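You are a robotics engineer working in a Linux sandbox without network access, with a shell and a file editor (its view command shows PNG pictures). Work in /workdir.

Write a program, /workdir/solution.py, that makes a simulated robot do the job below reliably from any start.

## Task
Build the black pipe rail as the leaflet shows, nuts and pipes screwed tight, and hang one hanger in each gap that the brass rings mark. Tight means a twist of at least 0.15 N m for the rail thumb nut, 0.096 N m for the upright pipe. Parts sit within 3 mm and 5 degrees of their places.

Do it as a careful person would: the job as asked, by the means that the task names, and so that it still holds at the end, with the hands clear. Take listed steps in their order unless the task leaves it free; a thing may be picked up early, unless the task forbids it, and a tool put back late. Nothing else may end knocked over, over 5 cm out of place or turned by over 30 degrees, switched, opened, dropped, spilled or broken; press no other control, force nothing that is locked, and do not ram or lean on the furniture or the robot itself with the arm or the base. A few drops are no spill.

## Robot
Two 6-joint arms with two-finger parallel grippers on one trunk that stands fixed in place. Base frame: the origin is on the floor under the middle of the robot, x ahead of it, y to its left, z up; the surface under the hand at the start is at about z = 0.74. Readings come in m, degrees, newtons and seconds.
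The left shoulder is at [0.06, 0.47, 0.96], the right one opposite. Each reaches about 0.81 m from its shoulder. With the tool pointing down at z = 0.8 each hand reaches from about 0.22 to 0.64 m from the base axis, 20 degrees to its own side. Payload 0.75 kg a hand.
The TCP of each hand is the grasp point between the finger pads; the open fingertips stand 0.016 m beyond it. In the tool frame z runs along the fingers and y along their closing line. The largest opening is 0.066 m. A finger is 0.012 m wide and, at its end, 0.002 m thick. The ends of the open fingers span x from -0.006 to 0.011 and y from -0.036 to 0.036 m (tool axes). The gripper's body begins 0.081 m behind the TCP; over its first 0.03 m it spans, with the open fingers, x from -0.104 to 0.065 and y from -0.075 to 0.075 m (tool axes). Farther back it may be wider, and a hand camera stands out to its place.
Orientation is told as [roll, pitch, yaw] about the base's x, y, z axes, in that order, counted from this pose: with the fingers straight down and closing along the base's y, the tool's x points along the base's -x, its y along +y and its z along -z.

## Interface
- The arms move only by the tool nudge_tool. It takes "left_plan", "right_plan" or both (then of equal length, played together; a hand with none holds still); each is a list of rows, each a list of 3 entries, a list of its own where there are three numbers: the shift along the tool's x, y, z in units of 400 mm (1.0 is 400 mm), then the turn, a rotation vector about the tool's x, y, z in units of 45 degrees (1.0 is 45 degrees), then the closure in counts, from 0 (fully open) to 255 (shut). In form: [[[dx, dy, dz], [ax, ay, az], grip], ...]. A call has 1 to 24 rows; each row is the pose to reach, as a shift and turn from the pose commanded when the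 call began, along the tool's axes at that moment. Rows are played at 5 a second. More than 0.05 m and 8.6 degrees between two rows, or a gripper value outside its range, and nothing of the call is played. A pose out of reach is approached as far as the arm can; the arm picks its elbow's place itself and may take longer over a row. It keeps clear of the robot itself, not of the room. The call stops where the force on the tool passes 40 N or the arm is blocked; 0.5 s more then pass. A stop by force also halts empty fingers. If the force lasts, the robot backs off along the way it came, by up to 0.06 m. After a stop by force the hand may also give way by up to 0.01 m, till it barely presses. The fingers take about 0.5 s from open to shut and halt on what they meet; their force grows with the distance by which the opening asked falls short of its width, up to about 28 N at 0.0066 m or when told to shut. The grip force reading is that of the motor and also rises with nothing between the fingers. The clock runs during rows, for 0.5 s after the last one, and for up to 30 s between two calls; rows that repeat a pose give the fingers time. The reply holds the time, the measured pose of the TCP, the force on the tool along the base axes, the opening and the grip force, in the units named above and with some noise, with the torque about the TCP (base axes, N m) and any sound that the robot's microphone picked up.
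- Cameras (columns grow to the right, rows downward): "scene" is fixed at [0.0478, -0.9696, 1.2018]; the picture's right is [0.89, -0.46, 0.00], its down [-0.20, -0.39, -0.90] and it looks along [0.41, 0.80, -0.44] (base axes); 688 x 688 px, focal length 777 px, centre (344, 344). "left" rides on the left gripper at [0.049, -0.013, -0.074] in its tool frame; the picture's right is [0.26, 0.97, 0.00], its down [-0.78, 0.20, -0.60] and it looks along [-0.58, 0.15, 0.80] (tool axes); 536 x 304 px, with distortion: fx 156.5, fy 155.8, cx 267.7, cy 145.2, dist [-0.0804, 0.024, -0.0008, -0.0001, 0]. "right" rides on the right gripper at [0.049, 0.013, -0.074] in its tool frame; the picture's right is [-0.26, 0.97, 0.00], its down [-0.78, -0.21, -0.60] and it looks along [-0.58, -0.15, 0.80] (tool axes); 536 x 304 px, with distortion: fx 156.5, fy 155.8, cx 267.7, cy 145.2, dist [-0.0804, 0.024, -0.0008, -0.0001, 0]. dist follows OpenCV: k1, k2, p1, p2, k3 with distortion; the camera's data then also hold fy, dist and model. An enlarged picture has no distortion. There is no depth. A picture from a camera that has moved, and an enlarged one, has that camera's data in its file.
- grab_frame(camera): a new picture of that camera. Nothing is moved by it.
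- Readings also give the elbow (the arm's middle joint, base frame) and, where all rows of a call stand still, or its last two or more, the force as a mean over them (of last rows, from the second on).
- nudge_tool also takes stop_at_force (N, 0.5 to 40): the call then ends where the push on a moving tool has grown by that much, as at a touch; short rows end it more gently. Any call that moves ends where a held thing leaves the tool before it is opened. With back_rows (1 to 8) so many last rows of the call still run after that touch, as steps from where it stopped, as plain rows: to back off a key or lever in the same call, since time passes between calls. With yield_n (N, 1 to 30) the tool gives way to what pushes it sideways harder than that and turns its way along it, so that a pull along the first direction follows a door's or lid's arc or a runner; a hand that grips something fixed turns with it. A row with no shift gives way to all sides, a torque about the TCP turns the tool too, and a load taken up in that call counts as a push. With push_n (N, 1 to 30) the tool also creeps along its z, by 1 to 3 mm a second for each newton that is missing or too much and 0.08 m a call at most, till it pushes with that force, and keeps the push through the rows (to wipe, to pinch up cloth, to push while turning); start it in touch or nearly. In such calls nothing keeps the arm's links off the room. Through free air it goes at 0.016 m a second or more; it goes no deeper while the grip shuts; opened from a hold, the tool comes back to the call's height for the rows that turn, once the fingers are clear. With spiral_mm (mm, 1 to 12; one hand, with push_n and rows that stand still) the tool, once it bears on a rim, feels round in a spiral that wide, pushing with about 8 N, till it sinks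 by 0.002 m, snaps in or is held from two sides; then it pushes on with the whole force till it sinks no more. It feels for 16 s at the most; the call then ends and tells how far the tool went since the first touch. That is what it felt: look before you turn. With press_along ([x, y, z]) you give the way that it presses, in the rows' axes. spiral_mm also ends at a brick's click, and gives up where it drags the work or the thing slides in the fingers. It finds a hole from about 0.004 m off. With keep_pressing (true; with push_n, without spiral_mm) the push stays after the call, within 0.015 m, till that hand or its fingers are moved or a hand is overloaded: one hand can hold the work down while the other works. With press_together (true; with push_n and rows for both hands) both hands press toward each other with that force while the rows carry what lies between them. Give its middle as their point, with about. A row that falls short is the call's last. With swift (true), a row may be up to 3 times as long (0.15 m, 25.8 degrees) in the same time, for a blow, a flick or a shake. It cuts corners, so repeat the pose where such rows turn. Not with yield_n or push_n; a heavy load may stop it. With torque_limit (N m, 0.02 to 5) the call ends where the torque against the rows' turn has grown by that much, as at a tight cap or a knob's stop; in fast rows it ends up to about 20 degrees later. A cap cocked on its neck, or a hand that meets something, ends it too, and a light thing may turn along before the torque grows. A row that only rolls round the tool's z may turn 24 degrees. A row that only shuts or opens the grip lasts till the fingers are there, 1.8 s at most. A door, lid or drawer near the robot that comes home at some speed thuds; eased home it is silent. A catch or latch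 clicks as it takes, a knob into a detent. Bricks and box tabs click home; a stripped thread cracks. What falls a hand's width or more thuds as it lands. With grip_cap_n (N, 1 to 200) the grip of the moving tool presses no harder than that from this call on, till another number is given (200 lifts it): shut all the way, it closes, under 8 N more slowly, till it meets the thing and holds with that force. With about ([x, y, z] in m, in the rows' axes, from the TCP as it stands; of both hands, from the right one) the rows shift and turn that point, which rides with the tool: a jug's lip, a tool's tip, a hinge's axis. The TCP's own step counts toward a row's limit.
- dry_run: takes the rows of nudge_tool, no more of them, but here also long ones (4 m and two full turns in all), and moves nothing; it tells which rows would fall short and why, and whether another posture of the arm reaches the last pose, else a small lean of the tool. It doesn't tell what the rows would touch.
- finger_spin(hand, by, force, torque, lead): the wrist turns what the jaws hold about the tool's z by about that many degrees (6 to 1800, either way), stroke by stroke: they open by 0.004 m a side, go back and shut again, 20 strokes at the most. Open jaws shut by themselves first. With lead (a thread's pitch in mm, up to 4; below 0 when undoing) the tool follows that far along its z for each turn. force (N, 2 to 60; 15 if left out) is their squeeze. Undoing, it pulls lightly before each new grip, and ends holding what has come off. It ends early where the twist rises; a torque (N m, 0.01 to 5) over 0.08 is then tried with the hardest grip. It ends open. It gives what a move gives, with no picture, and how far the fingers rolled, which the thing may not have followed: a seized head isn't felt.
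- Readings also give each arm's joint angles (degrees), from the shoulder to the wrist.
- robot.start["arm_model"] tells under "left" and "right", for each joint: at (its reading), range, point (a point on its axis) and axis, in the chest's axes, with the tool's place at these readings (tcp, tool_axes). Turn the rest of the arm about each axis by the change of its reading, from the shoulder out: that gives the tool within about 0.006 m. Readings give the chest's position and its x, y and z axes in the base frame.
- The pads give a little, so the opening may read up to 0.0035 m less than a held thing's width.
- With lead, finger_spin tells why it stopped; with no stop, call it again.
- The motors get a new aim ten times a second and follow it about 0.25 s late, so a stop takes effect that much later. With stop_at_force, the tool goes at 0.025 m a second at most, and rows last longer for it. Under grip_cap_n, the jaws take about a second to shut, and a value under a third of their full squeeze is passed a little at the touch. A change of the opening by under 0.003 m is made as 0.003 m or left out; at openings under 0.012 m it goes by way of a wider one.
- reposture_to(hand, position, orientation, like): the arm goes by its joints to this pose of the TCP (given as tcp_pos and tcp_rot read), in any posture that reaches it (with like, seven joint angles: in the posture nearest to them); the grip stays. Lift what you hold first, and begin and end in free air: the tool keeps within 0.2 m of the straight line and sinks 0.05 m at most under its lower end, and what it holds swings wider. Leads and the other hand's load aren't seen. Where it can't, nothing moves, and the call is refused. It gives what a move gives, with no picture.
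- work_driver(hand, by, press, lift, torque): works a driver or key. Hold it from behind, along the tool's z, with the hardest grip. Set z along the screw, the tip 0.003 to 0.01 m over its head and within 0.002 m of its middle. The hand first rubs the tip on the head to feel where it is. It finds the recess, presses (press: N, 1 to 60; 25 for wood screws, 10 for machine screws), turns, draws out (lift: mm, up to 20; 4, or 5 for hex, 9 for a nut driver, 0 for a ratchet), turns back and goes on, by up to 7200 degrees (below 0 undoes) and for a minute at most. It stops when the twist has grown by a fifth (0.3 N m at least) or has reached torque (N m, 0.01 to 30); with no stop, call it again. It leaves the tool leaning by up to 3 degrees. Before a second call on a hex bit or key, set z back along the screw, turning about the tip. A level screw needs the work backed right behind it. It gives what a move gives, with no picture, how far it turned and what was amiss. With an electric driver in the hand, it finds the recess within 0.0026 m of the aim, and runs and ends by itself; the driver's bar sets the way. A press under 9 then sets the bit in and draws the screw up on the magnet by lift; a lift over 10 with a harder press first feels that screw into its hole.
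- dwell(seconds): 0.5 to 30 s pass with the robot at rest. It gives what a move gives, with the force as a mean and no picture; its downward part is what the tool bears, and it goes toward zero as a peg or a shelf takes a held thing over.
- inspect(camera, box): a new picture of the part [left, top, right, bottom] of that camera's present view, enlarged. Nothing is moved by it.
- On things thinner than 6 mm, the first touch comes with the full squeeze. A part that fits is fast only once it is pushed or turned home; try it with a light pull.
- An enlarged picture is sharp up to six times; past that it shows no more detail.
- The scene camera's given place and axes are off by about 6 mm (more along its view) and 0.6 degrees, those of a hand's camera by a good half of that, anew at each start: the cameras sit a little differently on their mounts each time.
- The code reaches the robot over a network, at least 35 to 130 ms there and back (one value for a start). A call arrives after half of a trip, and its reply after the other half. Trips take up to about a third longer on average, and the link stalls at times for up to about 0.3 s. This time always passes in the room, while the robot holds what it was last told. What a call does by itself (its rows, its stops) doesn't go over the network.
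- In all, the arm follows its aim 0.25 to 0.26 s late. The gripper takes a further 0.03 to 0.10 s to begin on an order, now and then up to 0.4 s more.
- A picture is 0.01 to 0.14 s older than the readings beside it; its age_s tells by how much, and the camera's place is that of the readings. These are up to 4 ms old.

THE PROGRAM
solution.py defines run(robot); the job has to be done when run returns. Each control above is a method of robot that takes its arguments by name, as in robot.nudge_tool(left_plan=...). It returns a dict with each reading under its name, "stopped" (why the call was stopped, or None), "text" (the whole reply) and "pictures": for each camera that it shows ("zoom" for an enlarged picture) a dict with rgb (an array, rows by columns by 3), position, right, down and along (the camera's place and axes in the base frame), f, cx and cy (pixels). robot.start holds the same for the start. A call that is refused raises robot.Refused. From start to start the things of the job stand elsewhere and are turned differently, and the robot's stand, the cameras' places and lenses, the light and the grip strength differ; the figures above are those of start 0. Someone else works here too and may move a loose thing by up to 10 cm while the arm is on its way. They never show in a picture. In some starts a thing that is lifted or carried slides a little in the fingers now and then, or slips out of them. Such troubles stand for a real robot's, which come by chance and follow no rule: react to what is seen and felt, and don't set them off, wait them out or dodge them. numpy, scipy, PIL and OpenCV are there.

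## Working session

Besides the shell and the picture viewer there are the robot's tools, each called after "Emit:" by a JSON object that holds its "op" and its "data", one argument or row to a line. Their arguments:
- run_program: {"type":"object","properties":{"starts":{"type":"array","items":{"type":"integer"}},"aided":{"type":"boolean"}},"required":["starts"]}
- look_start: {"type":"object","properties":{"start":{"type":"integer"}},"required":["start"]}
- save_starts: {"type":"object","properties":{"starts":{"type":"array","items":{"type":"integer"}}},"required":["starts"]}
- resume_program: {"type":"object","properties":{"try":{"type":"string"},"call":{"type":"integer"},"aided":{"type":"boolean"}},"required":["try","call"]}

Start 0 reads:
time: 0.0
left_tcp_pos: [0.3518, 0.0132, 0.9531]
left_tcp_rot: [1.2, 0.8, -0.3]
left_force: [-0.2, 0.5, 0.0]
left_moment: [-0.03, 0.0, -0.03]
left_finger_gap: 0.066
left_finger_force: 0.2
left_joint angles: [57.4, 42.8, 0.0, 44.7, 0.0, 93.9, 57.0]
left_elbow: [0.193, 0.261, 1.14]
right_tcp_pos: [0.3585, -0.3666, 1.0854]
right_tcp_rot: [-0.3, 0.8, 0.1]
right_force: [-0.5, 0.7, 0.8]
right_moment: [-0.01, 0.01, -0.02]
right_finger_gap: 0.066
right_finger_force: 0.1
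right_joint angles: [19.1, -7.6, 0.0, 93.8, 0.0, 94.7, 18.9]
right_elbow: [0.079, -0.4641, 1.2649]
chest position: [-0.0001, 0.0003, 0.96]
chest axes: [[1.0, 0.0, 0.0], [0.0, 1.0, 0.0], [0.0, 0.0, 1.0]]
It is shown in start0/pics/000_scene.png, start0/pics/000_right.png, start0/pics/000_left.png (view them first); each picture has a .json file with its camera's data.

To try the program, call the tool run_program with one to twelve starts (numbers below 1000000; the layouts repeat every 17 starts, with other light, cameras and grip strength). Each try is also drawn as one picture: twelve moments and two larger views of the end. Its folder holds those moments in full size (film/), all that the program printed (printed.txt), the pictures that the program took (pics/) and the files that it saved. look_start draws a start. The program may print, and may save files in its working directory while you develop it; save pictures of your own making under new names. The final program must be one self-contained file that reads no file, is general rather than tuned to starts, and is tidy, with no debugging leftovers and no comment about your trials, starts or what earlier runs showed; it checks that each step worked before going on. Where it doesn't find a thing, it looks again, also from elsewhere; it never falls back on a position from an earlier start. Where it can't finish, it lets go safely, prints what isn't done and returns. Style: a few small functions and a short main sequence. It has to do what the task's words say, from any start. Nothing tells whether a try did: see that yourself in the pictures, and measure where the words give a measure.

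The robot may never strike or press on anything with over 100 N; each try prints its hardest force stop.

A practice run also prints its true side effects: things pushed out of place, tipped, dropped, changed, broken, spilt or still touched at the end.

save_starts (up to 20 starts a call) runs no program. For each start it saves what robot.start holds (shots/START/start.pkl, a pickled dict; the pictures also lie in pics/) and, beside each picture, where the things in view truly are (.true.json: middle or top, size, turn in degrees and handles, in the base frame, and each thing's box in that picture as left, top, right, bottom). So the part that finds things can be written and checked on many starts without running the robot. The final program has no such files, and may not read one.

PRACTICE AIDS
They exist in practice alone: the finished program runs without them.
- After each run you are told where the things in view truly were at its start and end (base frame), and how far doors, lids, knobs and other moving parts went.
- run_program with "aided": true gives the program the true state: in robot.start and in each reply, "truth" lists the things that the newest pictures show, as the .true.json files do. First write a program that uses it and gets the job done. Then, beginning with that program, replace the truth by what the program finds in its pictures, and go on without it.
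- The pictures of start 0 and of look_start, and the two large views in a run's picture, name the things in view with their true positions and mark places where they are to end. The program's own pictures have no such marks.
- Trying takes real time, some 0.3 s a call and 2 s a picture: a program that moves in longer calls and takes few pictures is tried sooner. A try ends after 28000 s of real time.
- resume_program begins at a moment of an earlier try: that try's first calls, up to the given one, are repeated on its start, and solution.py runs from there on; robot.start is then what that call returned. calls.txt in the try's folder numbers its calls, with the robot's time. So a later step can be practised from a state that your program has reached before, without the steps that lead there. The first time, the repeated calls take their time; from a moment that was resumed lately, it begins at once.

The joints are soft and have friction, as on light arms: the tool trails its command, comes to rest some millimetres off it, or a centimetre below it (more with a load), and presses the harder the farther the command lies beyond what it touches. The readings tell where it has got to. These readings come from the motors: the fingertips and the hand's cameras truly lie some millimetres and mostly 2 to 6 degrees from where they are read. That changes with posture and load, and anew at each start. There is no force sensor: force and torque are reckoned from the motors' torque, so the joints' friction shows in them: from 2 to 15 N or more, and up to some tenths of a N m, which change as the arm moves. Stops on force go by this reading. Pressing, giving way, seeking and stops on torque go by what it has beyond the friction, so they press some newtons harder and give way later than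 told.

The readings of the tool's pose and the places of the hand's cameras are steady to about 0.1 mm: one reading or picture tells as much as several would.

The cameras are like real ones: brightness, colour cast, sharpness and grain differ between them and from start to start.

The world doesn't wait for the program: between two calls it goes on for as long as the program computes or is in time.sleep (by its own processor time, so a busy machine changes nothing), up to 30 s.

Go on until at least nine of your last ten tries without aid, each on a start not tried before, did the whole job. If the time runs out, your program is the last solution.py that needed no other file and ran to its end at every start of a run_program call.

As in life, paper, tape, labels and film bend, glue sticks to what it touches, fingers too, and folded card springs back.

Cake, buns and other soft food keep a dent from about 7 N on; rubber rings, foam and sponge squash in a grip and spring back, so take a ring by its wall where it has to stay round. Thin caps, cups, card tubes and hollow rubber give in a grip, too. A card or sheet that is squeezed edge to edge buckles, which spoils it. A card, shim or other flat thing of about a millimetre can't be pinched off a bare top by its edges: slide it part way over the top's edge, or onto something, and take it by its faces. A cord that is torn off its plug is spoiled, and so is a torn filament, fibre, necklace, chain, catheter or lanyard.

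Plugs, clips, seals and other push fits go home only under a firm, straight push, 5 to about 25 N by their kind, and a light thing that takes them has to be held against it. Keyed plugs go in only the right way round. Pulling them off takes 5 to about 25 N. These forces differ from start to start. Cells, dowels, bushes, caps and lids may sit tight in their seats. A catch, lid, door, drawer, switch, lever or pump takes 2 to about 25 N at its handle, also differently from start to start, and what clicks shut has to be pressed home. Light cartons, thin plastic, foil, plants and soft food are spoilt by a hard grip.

```bash
cd /workdir; ls -laR . | head -50; cat start0/pics/*.json; nproc; free -g; python3 -c "import cv2, numpy, scipy; print(cv2.__version__, numpy.__version__, scipy.__version__)"
```

```text
.:
total 16
drwxr-xr-x  4 agent agent 4096 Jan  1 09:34 .
drwxr-xr-x 22 root  root  4096 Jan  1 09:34 ..
drwxr-xr-x  2 agent agent 4096 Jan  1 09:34 pics
drwxr-xr-x  3 agent agent 4096 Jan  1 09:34 start0

./pics:
total 8
drwxr-xr-x 2 agent agent 4096 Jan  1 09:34 .
drwxr-xr-x 4 agent agent 4096 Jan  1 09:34 ..

./start0:
total 12
drwxr-xr-x 3 agent agent 4096 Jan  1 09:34 .
drwxr-xr-x 4 agent agent 4096 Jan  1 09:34 ..
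drwxr-xr-x 2 agent agent 4096 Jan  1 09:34 pics

./start0/pics:
total 1260
drwxr-xr-x 2 agent agent   4096 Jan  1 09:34 .
drwxr-xr-x 3 agent agent   4096 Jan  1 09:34 ..
-rw-r--r-- 1 agent agent    276 Jan  1  1970 000_left.json
-rw-r--r-- 1 agent agent 241823 Jan  1  1970 000_left.png
-rw-r--r-- 1 agent agent    276 Jan  1  1970 000_right.json
-rw-r--r-- 1 agent agent 277550 Jan  1  1970 000_right.png
-rw-r--r-- 1 agent agent    198 Jan  1  1970 000_scene.json
-rw-r--r-- 1 agent agent 744794 Jan  1  1970 000_scene.png
{"position": [0.3041, -0.0005, 1.0268], "right": [-0.249, 0.9682, 0.0242], "down": [0.785, 0.1871, 0.5905], "along": [0.5672, 0.1661, -0.8067], "f": 156.5, "cx": 267.7, "cy": 145.2, "fy": 155.8, "dist": [-0.0804, 0.024, -0.0008, -0.0001, 0], "model": "radial", "age_s": 0.043}{"position": [0.3097, -0.354, 1.1604], "right": [0.2546, 0.967, -0.0079], "down": [0.7845, -0.2018, 0.5863], "along": [0.5654, -0.1555, -0.81], "f": 156.5, "cx": 267.7, "cy": 145.2, "fy": 155.8, "dist": [-0.0804, 0.024, -0.0008, -0.0001, 0], "model": "radial", "age_s": 0.046}{"position": [0.0478, -0.9696, 1.2018], "right": [0.8878, -0.4603, 0.0], "down": [-0.201, -0.3877, -0.8996], "along": [0.4141, 0.7987, -0.4366], "f": 776.7, "cx": 344.0, "cy": 344.0, "age_s": 0.029}2
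               total        used        free      shared  buff/cache   available
Mem:               3           0           3           0           0           3
Swap:              0           0           0
4.12.0 2.3.5 1.16.1
```

View /workdir/start0/pics/000_scene.png

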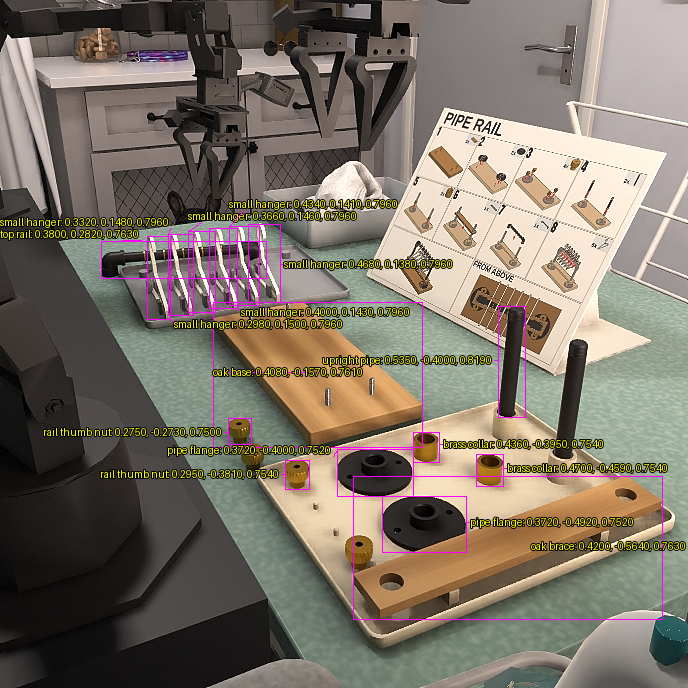

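View /workdir/start0/pics/000_right.png

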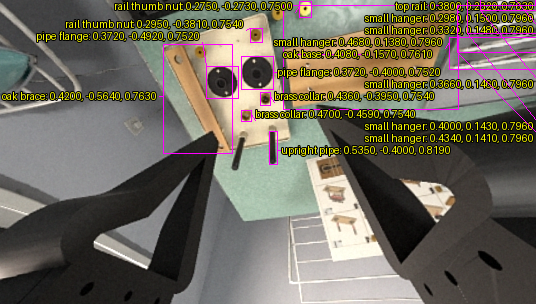

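View /workdir/start0/pics/000_left.png

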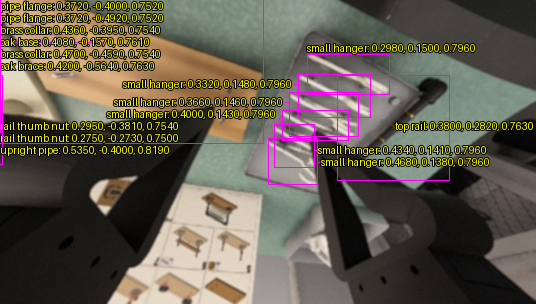

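Emit:
{"op": "save_starts", "data": {
  "starts": [0,1,2,3,4,5,6,7,8,9,10,11,12,13,14,15,16]
}}

```text
shots/0: start.pkl, pics/000_scene.true.json, pics/000_right.true.json, pics/000_left.true.json
shots/1: start.pkl, pics/000_scene.true.json, pics/000_right.true.json, pics/000_left.true.json
shots/2: start.pkl, pics/000_scene.true.json, pics/000_right.true.json, pics/000_left.true.json
shots/3: start.pkl, pics/000_scene.true.json, pics/000_right.true.json, pics/000_left.true.json
shots/4: start.pkl, pics/000_scene.true.json, pics/000_right.true.json, pics/000_left.true.json
shots/5: start.pkl, pics/000_scene.true.json, pics/000_right.true.json, pics/000_left.true.json
shots/6: start.pkl, pics/000_scene.true.json, pics/000_right.true.json, pics/000_left.true.json
shots/7: start.pkl, pics/000_scene.true.json, pics/000_right.true.json, pics/000_left.true.json
shots/8: start.pkl, pics/000_scene.true.json, pics/000_right.true.json, pics/000_left.true.json
shots/9: start.pkl, pics/000_scene.true.json, pics/000_right.true.json, pics/000_left.true.json
shots/10: start.pkl, pics/000_scene.true.json, pics/000_right.true.json, pics/000_left.true.json
shots/11: start.pkl, pics/000_scene.true.json, pics/000_right.true.json, pics/000_left.true.json
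shots/12: start.pkl, pics/000_scene.true.json, pics/000_right.true.json, pics/000_left.true.json
shots/13: start.pkl, pics/000_scene.true.json, pics/000_right.true.json, pics/000_left.true.json
shots/14: start.pkl, pics/000_scene.true.json, pics/000_right.true.json, pics/000_left.true.json
shots/15: start.pkl, pics/000_scene.true.json, pics/000_right.true.json, pics/000_left.true.json
shots/16: start.pkl, pics/000_scene.true.json, pics/000_right.true.json, pics/000_left.true.json
```

```bash
cd /workdir; cat > solution.py <<'EOF'
import numpy as np, cv2
def run(robot):
    print({k:(v if k not in('pictures',) else list(v)) for k,v in robot.start.items()})
    for i,b in enumerate([[380,100,680,400],[420,110,540,230],[500,130,640,270],[390,180,510,300],[480,200,620,340],[440,250,580,380],[380,220,480,320],[90,200,290,340],[200,290,440,470],[220,400,450,600],[440,290,688,640]]):
        r=robot.inspect(camera='scene',box=b)
        print(r['text'], {k:(v if k!='rgb' else v.shape) for k,v in r['pictures']['zoom'].items()})
EOF
```

```text
(no output)
```

Emit:
{"op": "run_program", "data": {
  "starts": [0],
  "aided": true
}}

```text
start 0: the program ran to its end; ended at 1 s after 11 calls; force stops 0; side effects: none; picture: runs/002_start0/film.png
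truly, at the start (base frame, m): oak base middle [0.408, -0.157, 0.761], turned -91.0 degrees; pipe flange middle [0.372, -0.4, 0.752], turned -90.0 degrees; brass collar middle [0.436, -0.395, 0.754], turned 93.0 degrees; pipe flange middle [0.372, -0.492, 0.752], turned -90.0 degrees; brass collar middle [0.47, -0.459, 0.754], turned -47.0 degrees; oak brace middle [0.42, -0.564, 0.763], turned 0.0 degrees; top rail middle [0.38, 0.282, 0.763], turned 164.0 degrees; small hanger middle [0.298, 0.15, 0.796], turned -4.0 degrees; small hanger middle [0.332, 0.148, 0.796], turned -4.0 degrees; small hanger middle [0.366, 0.146, 0.796], turned -4.0 degrees; small hanger middle [0.4, 0.143, 0.796], turned -4.0 degrees; small hanger middle [0.434, 0.141, 0.796], turned -4.0 degrees; small hanger middle [0.468, 0.138, 0.796], turned -4.0 degrees; rail thumb nut middle [0.295, -0.381, 0.754], turned -90.0 degrees; rail thumb nut middle [0.275, -0.273, 0.75], turned 144.0 degrees; upright pipe middle [0.535, -0.4, 0.819], turned -90.0 degrees
truly, at the end (base frame, m): oak base middle [0.408, -0.157, 0.761], turned -91.0 degrees; pipe flange middle [0.372, -0.4, 0.752], turned -90.0 degrees; brass collar middle [0.436, -0.395, 0.754], turned 93.0 degrees; pipe flange middle [0.372, -0.492, 0.752], turned -90.0 degrees; brass collar middle [0.47, -0.459, 0.754], turned -47.0 degrees; oak brace middle [0.42, -0.564, 0.763], turned 0.0 degrees; top rail middle [0.38, 0.282, 0.763], turned 164.0 degrees; small hanger middle [0.298, 0.15, 0.796], turned -4.0 degrees; small hanger middle [0.332, 0.148, 0.796], turned -4.0 degrees; small hanger middle [0.366, 0.146, 0.796], turned -4.0 degrees; small hanger middle [0.4, 0.143, 0.796], turned -4.0 degrees; small hanger middle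 [0.434, 0.141, 0.796], turned -4.0 degrees; small hanger middle [0.468, 0.138, 0.796], turned -4.0 degrees; rail thumb nut middle [0.295, -0.381, 0.754], turned -90.0 degrees; rail thumb nut middle [0.275, -0.273, 0.75], turned 144.0 degrees; upright pipe middle [0.535, -0.4, 0.819], turned -90.0 degrees
: 1051.7, 'age_s': 0.043, 'rgb': (688, 688, 3)}
5.73 times; it has an f, cx and cy of its own {'position': array([ 0.0478, -0.9696,  1.2018]), 'right': array([ 0.8878, -0.4603,  0.    ]), 'down': array([-0.201 , -0.3877, -0.8996]), 'along': array([ 0.4141,  0.7987, -0.4366]), 'f': 4452.9, 'cx': -263.7, 'cy': 940.3, 'age_s': 0.036, 'rgb': (688, 688, 3)}
4.91 times; it has an f, cx and cy of its own {'position': array([ 0.0478, -0.9696,  1.2018]), 'right': array([ 0.8878, -0.4603,  0.    ]), 'down': array([-0.201 , -0.3877, -0.8996]), 'along': array([ 0.4141,  0.7987, -0.4366]), 'f': 3816.8, 'cx': -668.3, 'cy': 707.7, 'age_s': 0.029, 'rgb': (688, 688, 3)}
4.91 times; it has an f, cx and cy of its own {'position': array([ 0.0478, -0.9696,  1.2018]), 'right': array([ 0.8878, -0.4603,  0.    ]), 'down': array([-0.201 , -0.3877, -0.8996]), 'along': array([ 0.4141,  0.7987, -0.4366]), 'f': 3816.8, 'cx': -471.8, 'cy': 486.5, 'age_s': 0.022, 'rgb': (688, 688, 3)}
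6.88 times; it has an f, cx and cy of its own {'position': array([ 0.0478, -0.9696,  1.2018]), 'right': array([ 0.8878, -0.4603,  0.    ]), 'down': array([-0.201 , -0.3877, -0.8996]), 'along': array([ 0.4141,  0.7987, -0.4366]), 'f': 5343.5, 'cx': -247.7, 'cy': 853.1, 'age_s': 0.026, 'rgb': (688, 688, 3)}
3.44 times; it has an f, cx and cy of its own {'position': array([ 0.0478, -0.9696,  1.2018]), 'right': array([ 0.8878, -0.4603,  0.    ]), 'down': array([-0.201 , -0.3877, -0.8996]), 'along': array([ 0.4141,  0.7987, -0.4366]), 'f': 2671.7, 'cx': 873.8, 'cy': 598.6, 'age_s': 0.039, 'rgb': (688, 688, 3)}
2.87 times; it has an f, cx and cy of its own {'position': array([ 0.0478, -0.9696,  1.2018]), 'right': array([ 0.8878, -0.4603,  0.    ]), 'down': array([-0.201 , -0.3877, -0.8996]), 'along': array([ 0.4141,  0.7987, -0.4366]), 'f': 2226.4, 'cx': 412.8, 'cy': 240.8, 'age_s': 0.032, 'rgb': (688, 688, 3)}
2.99 times; it has an f, cx and cy of its own {'position': array([ 0.0478, -0.9696,  1.2018]), 'right': array([ 0.8878, -0.4603,  0.    ]), 'down': array([-0.201 , -0.3877, -0.8996]), 'along': array([ 0.4141,  0.7987, -0.4366]), 'f': 2323.2, 'cx': 370.9, 'cy': -122.6, 'age_s': 0.036, 'rgb': (688, 688, 3)}
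1.97 times; it has an f, cx and cy of its own {'position': array([ 0.0478, -0.9696,  1.2018]), 'right': array([ 0.8878, -0.4603,  0.    ]), 'down': array([-0.201 , -0.3877, -0.8996]), 'along': array([ 0.4141,  0.7987, -0.4366]), 'f': 1526.7, 'cx': 11.8, 'cy': 106.1, 'age_s': 0.029, 'rgb': (688, 688, 3)}
```

```bash
cd /workdir; ls runs/002_start0 runs/002_start0/pics; head -c 9000 runs/002_start0/printed.txt; cat runs/002_start0/calls.txt; cat shots/0/pics/000_scene.true.json
```

```text
runs/002_start0:
calls.txt
film
film.png
pics
printed.txt
solution.py

runs/002_start0/pics:
000_left.json
000_left.png
000_right.json
000_right.png
000_scene.json
000_scene.png
001_zoom.json
001_zoom.png
002_zoom.json
002_zoom.png
003_zoom.json
003_zoom.png
004_zoom.json
004_zoom.png
005_zoom.json
005_zoom.png
006_zoom.json
006_zoom.png
007_zoom.json
007_zoom.png
008_zoom.json
008_zoom.png
009_zoom.json
009_zoom.png
010_zoom.json
010_zoom.png
011_zoom.json
011_zoom.png
{'stopped': None, 'text': 'time: 0.0\nleft_tcp_pos: [0.3518, 0.0132, 0.9531]\nleft_tcp_rot: [1.2, 0.8, -0.3]\nleft_force: [-0.2, 0.5, 0.0]\nleft_moment: [-0.03, 0.0, -0.03]\nleft_finger_gap: 0.066\nleft_finger_force: 0.2\nleft_joint angles: [57.4, 42.8, 0.0, 44.7, 0.0, 93.9, 57.0]\nleft_elbow: [0.193, 0.261, 1.14]\nright_tcp_pos: [0.3585, -0.3666, 1.0854]\nright_tcp_rot: [-0.3, 0.8, 0.1]\nright_force: [-0.5, 0.7, 0.8]\nright_moment: [-0.01, 0.01, -0.02]\nright_finger_gap: 0.066\nright_finger_force: 0.1\nright_joint angles: [19.1, -7.6, 0.0, 93.8, 0.0, 94.7, 18.9]\nright_elbow: [0.079, -0.4641, 1.2649]\nchest position: [-0.0001, 0.0003, 0.96]\nchest axes: [[1.0, 0.0, 0.0], [0.0, 1.0, 0.0], [0.0, 0.0, 1.0]]', 'time': 0.0, 'left_tcp_pos': [0.3518, 0.0132, 0.9531], 'left_tcp_rot': [1.2, 0.8, -0.3], 'left_force': [-0.2, 0.5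, 0.0], 'left_moment': [-0.03, 0.0, -0.03], 'left_finger_gap': 0.066, 'left_finger_force': 0.2, 'left_joint angles': [57.4, 42.8, 0.0, 44.7, 0.0, 93.9, 57.0], 'left_elbow': [0.193, 0.261, 1.14], 'right_tcp_pos': [0.3585, -0.3666, 1.0854], 'right_tcp_rot': [-0.3, 0.8, 0.1], 'right_force': [-0.5, 0.7, 0.8], 'right_moment': [-0.01, 0.01, -0.02], 'right_finger_gap': 0.066, 'right_finger_force': 0.1, 'right_joint angles': [19.1, -7.6, 0.0, 93.8, 0.0, 94.7, 18.9], 'right_elbow': [0.079, -0.4641, 1.2649], 'chest position': [-0.0001, 0.0003, 0.96], 'chest axes': [[1.0, 0.0, 0.0], [0.0, 1.0, 0.0], [0.0, 0.0, 1.0]], 'truth': [{'name': 'oak base', 'centre': [0.408, -0.157, 0.761], 'size': [0.34, 0.14, 0.043], 'yaw': -91.0, 'tilt': 0, 'foot_top_z': [0.74, 0.783]}, {'name': 'pipe flange', 'centre': [0.372, -0.4, 0.752], 'size': [0.076, 0.076, 0.017], 'yaw': -90.0, 'tilt': 0, 'foot_top_z': [0.744, 0.761]}, {'name': 'brass collar', 'centre': [0.436, -0.395, 0.754], 'size': [0.026, 0.026, 0.02], 'yaw': 93.0, 'tilt': 0, 'foot_top_z': [0.744, 0.764]}, {'name': 'pipe flange', 'centre': [0.372, -0.492, 0.752], 'size': [0.076, 0.076, 0.017], 'yaw': -90.0, 'tilt': 0, 'foot_top_z': [0.744, 0.761]}, {'name': 'brass collar', 'centre': [0.47, -0.459, 0.754], 'size': [0.026, 0.026, 0.02], 'yaw': -47.0, 'tilt': 0, 'foot_top_z': [0.744, 0.764]}, {'name': 'oak brace', 'centre': [0.42, -0.564, 0.763], 'size': [0.296, 0.044, 0.01], 'yaw': 0.0, 'tilt': 0, 'foot_top_z': [0.758, 0.768]}, {'name': 'top rail', 'centre': [0.38, 0.282, 0.763], 'size': [0.278, 0.028, 0.041], 'yaw': 164.0, 'tilt': 1, 'foot_top_z': [0.74, 0.786]}, {'name': 'small hanger', 'centre': [0.298, 0.15, 0.796], 'size': [0.005, 0.15, 0.105], 'yaw': -4.0, 'tilt': 0, 'foot_top_z': [0.744, 0.849]}, {'name': 'small hanger', 'centre': [0.332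, 0.148, 0.796], 'size': [0.005, 0.15, 0.105], 'yaw': -4.0, 'tilt': 0, 'foot_top_z': [0.744, 0.849]}, {'name': 'small hanger', 'centre': [0.366, 0.146, 0.796], 'size': [0.005, 0.15, 0.105], 'yaw': -4.0, 'tilt': 0, 'foot_top_z': [0.744, 0.849]}, {'name': 'small hanger', 'centre': [0.4, 0.143, 0.796], 'size': [0.005, 0.15, 0.105], 'yaw': -4.0, 'tilt': 0, 'foot_top_z': [0.744, 0.849]}, {'name': 'small hanger', 'centre': [0.434, 0.141, 0.796], 'size': [0.005, 0.15, 0.105], 'yaw': -4.0, 'tilt': 0, 'foot_top_z': [0.744, 0.849]}, {'name': 'small hanger', 'centre': [0.468, 0.138, 0.796], 'size': [0.005, 0.15, 0.105], 'yaw': -4.0, 'tilt': 0, 'foot_top_z': [0.744, 0.849]}, {'name': 'rail thumb nut', 'centre': [0.295, -0.381, 0.754], 'size': [0.024, 0.024, 0.021], 'yaw': -90.0, 'tilt': 0, 'foot_top_z': [0.744, 0.765]}, {'name': 'rail thumb nut', 'centre': [0.275, -0.273, 0.75], 'size': [0.024, 0.024, 0.021], 'yaw': 144.0, 'tilt': 0, 'foot_top_z': [0.74, 0.761]}, {'name': 'upright pipe', 'centre': [0.535, -0.4, 0.819], 'size': [0.017, 0.017, 0.15], 'yaw': -90.0, 'tilt': 0, 'foot_top_z': [0.744, 0.894]}], 'pictures': ['scene', 'right', 'left'], 'arm_model': {'left': {'at': [57.43, 42.77, 0.01, 44.75, 0.05, 93.95, 57.03], 'range': [[-175.0, 175.0], [-104.0, 70.0], [0.0, 0.0], [2.0, 178.0], [-175.0, 175.0], [-105.0, 126.0], [-175.0, 175.0]], 'point': [[0.06, 0.47, -0.048], [0.06, 0.47, 0.0], [0.06, 0.47, 0.0], [0.1932, 0.2615, 0.1798], [0.3008, 0.0931, 0.1884], [0.3546, 0.0089, 0.1928], [0.3531, 0.0111, 0.088]], 'axis': [[0.0, 0.0, -1.0], [0.8427, 0.5384, 0.0], [0.0, 0.0, 0.0], [0.8427, 0.5384, 0.0], [-0.5379, 0.8419, -0.0433], [0.8427, 0.5383, -0.0008], [0.0145, -0.0212, 0.9997]], 'slides': [False, False, False, False, False, False, False], 'tcp': [0.3518, 0.0131, -0.0069], 'tool_axes':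 [[-0.9999, 0.0061, 0.0138], [0.0064, 0.9998, 0.0211], [-0.0137, 0.0212, -0.9997]]}, 'right': {'at': [19.08, -7.56, 0.0, 93.77, 0.03, 94.72, 18.93], 'range': [[-175.0, 175.0], [-104.0, 70.0], [0.0, 0.0], [2.0, 178.0], [-175.0, 175.0], [-105.0, 126.0], [-175.0, 175.0]], 'point': [[0.06, -0.47, -0.0481], [0.06, -0.47, 0.0], [0.06, -0.47, 0.0], [0.0785, -0.4636, 0.3052], [0.2671, -0.3983, 0.3184], [0.3614, -0.3657, 0.325], [0.3598, -0.3662, 0.2203]], 'axis': [[0.0, 0.0, 1.0], [-0.327, 0.945, 0.0], [0.0, 0.0, 0.0], [-0.327, 0.945, 0.0], [0.943, 0.3262, 0.066], [-0.327, 0.945, 0.0006], [-0.0156, -0.0048, -0.9999]], 'slides': [False, False, False, False, False, False, False], 'tcp': [0.3584, -0.3667, 0.1253], 'tool_axes': [[-0.9999, -0.0019, 0.0148], [-0.002, 1.0, -0.0048], [-0.0148, -0.0048, -0.9999]]}}}
2.29 times; it has an f, cx and cy of its own {'position': array([ 0.0478, -0.9696,  1.2018]), 'right': array([ 0.8878, -0.4603,  0.    ]), 'down': array([-0.201 , -0.3877, -0.8996]), 'along': array([ 0.4141,  0.7987, -0.4366]), 'f': 1781.2, 'cx': -82.6, 'cy': 559.6, 'age_s': 0.013, 'rgb': (688, 688, 3)}
5.73 times; it has an f, cx and cy of its own {'position': array([ 0.0478, -0.9696,  1.2018]), 'right': array([ 0.8878, -0.4603,  0.    ]), 'down': array([-0.201 , -0.3877, -0.8996]), 'along': array([ 0.4141,  0.7987, -0.4366]), 'f': 4452.9, 'cx': -435.7, 'cy': 1341.6, 'age_s': 0.016, 'rgb': (688, 688, 3)}
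4.91 times; it has an f, cx and cy of its own {'position': array([ 0.0478, -0.9696,  1.2018]), 'right': array([ 0.8878, -0.4603,  0.    ]), 'down': array([-0.201 , -0.3877, -0.8996]), 'along': array([ 0.4141,  0.7987, -0.4366]), 'f': 3816.8, 'cx': -766.6, 'cy': 1051.7, 'age_s': 0.043, 'rgb': (688, 688, 3)}
5.73 times; it has an f, cx and cy of its own {'position': array([ 0.0478, -0.9696,  1.2018]), 'right': array([ 0.8878, -0.4603,  0.    ]), 'down': array([-0.201 , -0.3877, -0.8996]), 'along': array([ 0.4141,  0.7987, -0.4366]), 'f': 4452.9, 'cx': -263.7, 'cy': 940.3, 'age_s': 0.036, 'rgb': (688, 688, 3)}
4.91 times; it has an f, cx and cy of its own {'position': array([ 0.0478, -0.9696,  1.2018]), 'right': array([ 0.8878, -0.4603,  0.    ]), 'down': array([-0.201 , -0.3877, -0.8996]), 'along': array([ 0.4141,  0.7987, -0.4366]), 'f': 3816.8, 'cx': -668.3, 'cy': 707.7, 'age_s': 0.029, 'rgb': (688, 688, 3)}
4.91 times; it has an f, cx and cy of its own {'position': array([ 0.0478, -0.9696,  1.2018]), 'right': array([ 0.8878, -0.4603,  0.    ]), 'down': array([-0.201 , -0.3877, -0.8996]), 'along': array([ 0.4141,  0.7987, -0.4366]), 'f': 3816.8, 'cx': -471.8, 'cy': 486.5, 'age_s': 0.022, 'rgb': (688, 688, 3)}
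6.88 times; it has an f, cx and cy of its own {'position': array([ 0.0478, -0.9696,  1.2018]), 'right': array([ 0.8878, -0.4603,  0.    ]), 'down': array([-0.201 , -0.3877, -0.8996]), 'along': array([ 0.4141,  0.7987, -0.4366]), 'f': 5343.5, 'cx': -247.7, 'cy': 853.1, 'age_s': 0.026, 'rgb': (688, 688, 3)}
3.44 times; it has an f, cx and cy of its own {'position': array([ 0.0478, -0.9696,  1.2018]), 'right': array([ 0.8878, -0.4603,  0.    ]), 'down': array([-0.201 , -0.3877, -0.8996]), 'along': array([ 0.4141,  0.7987, -0.4366]), 'f': 2671.7, 'cx': 873.8, 'cy': 598.6, 'age_s': 0.039, 'rgb': (688, 688, 3)}
2.87 times; it has an f, cx and cy of its own {'position': array([ 0.0478, -0.9696,  1.2018]), 'right': array([ 0.8878, -0.4603,  0.    ]), 'down': array([-0.201 , -0.3877, -0.8996]), 'along': array([ 0.4141,  0.7987, -0.4366]), 'f': 2226.4, 'cx': 412.8, 'cy': 240.8, 'age_s': 0.032, 'rgb': (688, 688, 3)}
2.99 times; it has an f, cx and cy of its own {'position': array([ 0.0478, -0.9696,  1.2018]), 'right': array([ 0.8878, -0.4603,  0.    ]), 'down': array([-0.201 , -0.3877, -0.8996]), 'along': array([ 0.4141,  0.7987, -0.4366]), 'f': 2323.2, 'cx': 370.9, 'cy': -122.6, 'age_s': 0.036, 'rgb': (688, 688, 3)}
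1.97 times; it has an f, cx and cy of its own {'position': array([ 0.0478, -0.9696,  1.2018]), 'right': array([ 0.8878, -0.4603,  0.    ]), 'down': array([-0.201 , -0.3877, -0.8996]), 'along': array([ 0.4141,  0.7987, -0.4366]), 'f': 1526.7, 'cx': 11.8, 'cy': 106.1, 'age_s': 0.029, 'rgb': (688, 688, 3)}
1 0.1 s inspect
2 0.1 s inspect
3 0.2 s inspect
4 0.2 s inspect
5 0.3 s inspect
6 0.4 s inspect
7 0.4 s inspect
8 0.5 s inspect
9 0.6 s inspect
10 0.6 s inspect
11 0.7 s inspect
{"time_s": 0.0, "things": [{"name": "oak base", "centre": [0.408, -0.157, 0.761], "size": [0.34, 0.14, 0.043], "yaw": -91.0, "tilt": 0, "foot_top_z": [0.74, 0.783], "box": [213, 302, 422, 447]}, {"name": "pipe flange", "centre": [0.372, -0.4, 0.752], "size": [0.076, 0.076, 0.017], "yaw": -90.0, "tilt": 0, "foot_top_z": [0.744, 0.761], "box": [337, 449, 413, 496]}, {"name": "brass collar", "centre": [0.436, -0.395, 0.754], "size": [0.026, 0.026, 0.02], "yaw": 93.0, "tilt": 0, "foot_top_z": [0.744, 0.764], "box": [413, 432, 439, 462]}, {"name": "pipe flange", "centre": [0.372, -0.492, 0.752], "size": [0.076, 0.076, 0.017], "yaw": -90.0, "tilt": 0, "foot_top_z": [0.744, 0.761], "box": [382, 496, 466, 552]}, {"name": "brass collar", "centre": [0.47, -0.459, 0.754], "size": [0.026, 0.026, 0.02], "yaw": -47.0, "tilt": 0, "foot_top_z": [0.744, 0.764], "box": [476, 454, 503, 486]}, {"name": "oak brace", "centre": [0.42, -0.564, 0.763], "size": [0.296, 0.044, 0.01], "yaw": 0.0, "tilt": 0, "foot_top_z": [0.758, 0.768], "box": [353, 476, 662, 619]}, {"name": "top rail", "centre": [0.38, 0.282, 0.763], "size": [0.278, 0.028, 0.041], "yaw": 164.0, "tilt": 1, "foot_top_z": [0.74, 0.786], "box": [101, 241, 266, 278]}, {"name": "small hanger", "centre": [0.298, 0.15, 0.796], "size": [0.005, 0.15, 0.105], "yaw": -4.0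, "tilt": 0, "foot_top_z": [0.744, 0.849], "box": [147, 236, 170, 319]}, {"name": "small hanger", "centre": [0.332, 0.148, 0.796], "size": [0.005, 0.15, 0.105], "yaw": -4.0, "tilt": 0, "foot_top_z": [0.744, 0.849], "box": [168, 234, 193, 315]}, {"name": "small hanger", "centre": [0.366, 0.146, 0.796], "size": [0.005, 0.15, 0.105], "yaw": -4.0, "tilt": 0, "foot_top_z": [0.744, 0.849], "box": [188, 231, 215, 312]}, {"name": "small hanger", "centre": [0.4, 0.143, 0.796], "size": [0.005, 0.15, 0.105], "yaw": -4.0, "tilt": 0, "foot_top_z": [0.744, 0.849], "box": [209, 228, 237, 308]}, {"name": "small hanger", "centre": [0.434, 0.141, 0.796], "size": [0.005, 0.15, 0.105], "yaw": -4.0, "tilt": 0, "foot_top_z": [0.744, 0.849], "box": [229, 226, 259, 305]}, {"name": "small hanger", "centre": [0.468, 0.138, 0.796], "size": [0.005, 0.15, 0.105], "yaw": -4.0, "tilt": 0, "foot_top_z": [0.744, 0.849], "box": [248, 224, 280, 302]}, {"name": "rail thumb nut", "centre": [0.295, -0.381, 0.754], "size": [0.024, 0.024, 0.021], "yaw": -90.0, "tilt": 0, "foot_top_z": [0.744, 0.765], "box": [285, 460, 309, 489]}, {"name": "rail thumb nut", "centre": [0.275, -0.273, 0.75], "size": [0.024, 0.024, 0.021], "yaw": 144.0, "tilt": 0, "foot_top_z": [0.74, 0.761], "box": [228, 418, 251, 444]}, {"name": "upright pipe", "centre": [0.535, -0.4, 0.819], "size": [0.017, 0.017, 0.15], "yaw": -90.0, "tilt": 0, "foot_top_z": [0.744, 0.894], "box": [498, 306, 525, 417]}]}
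```

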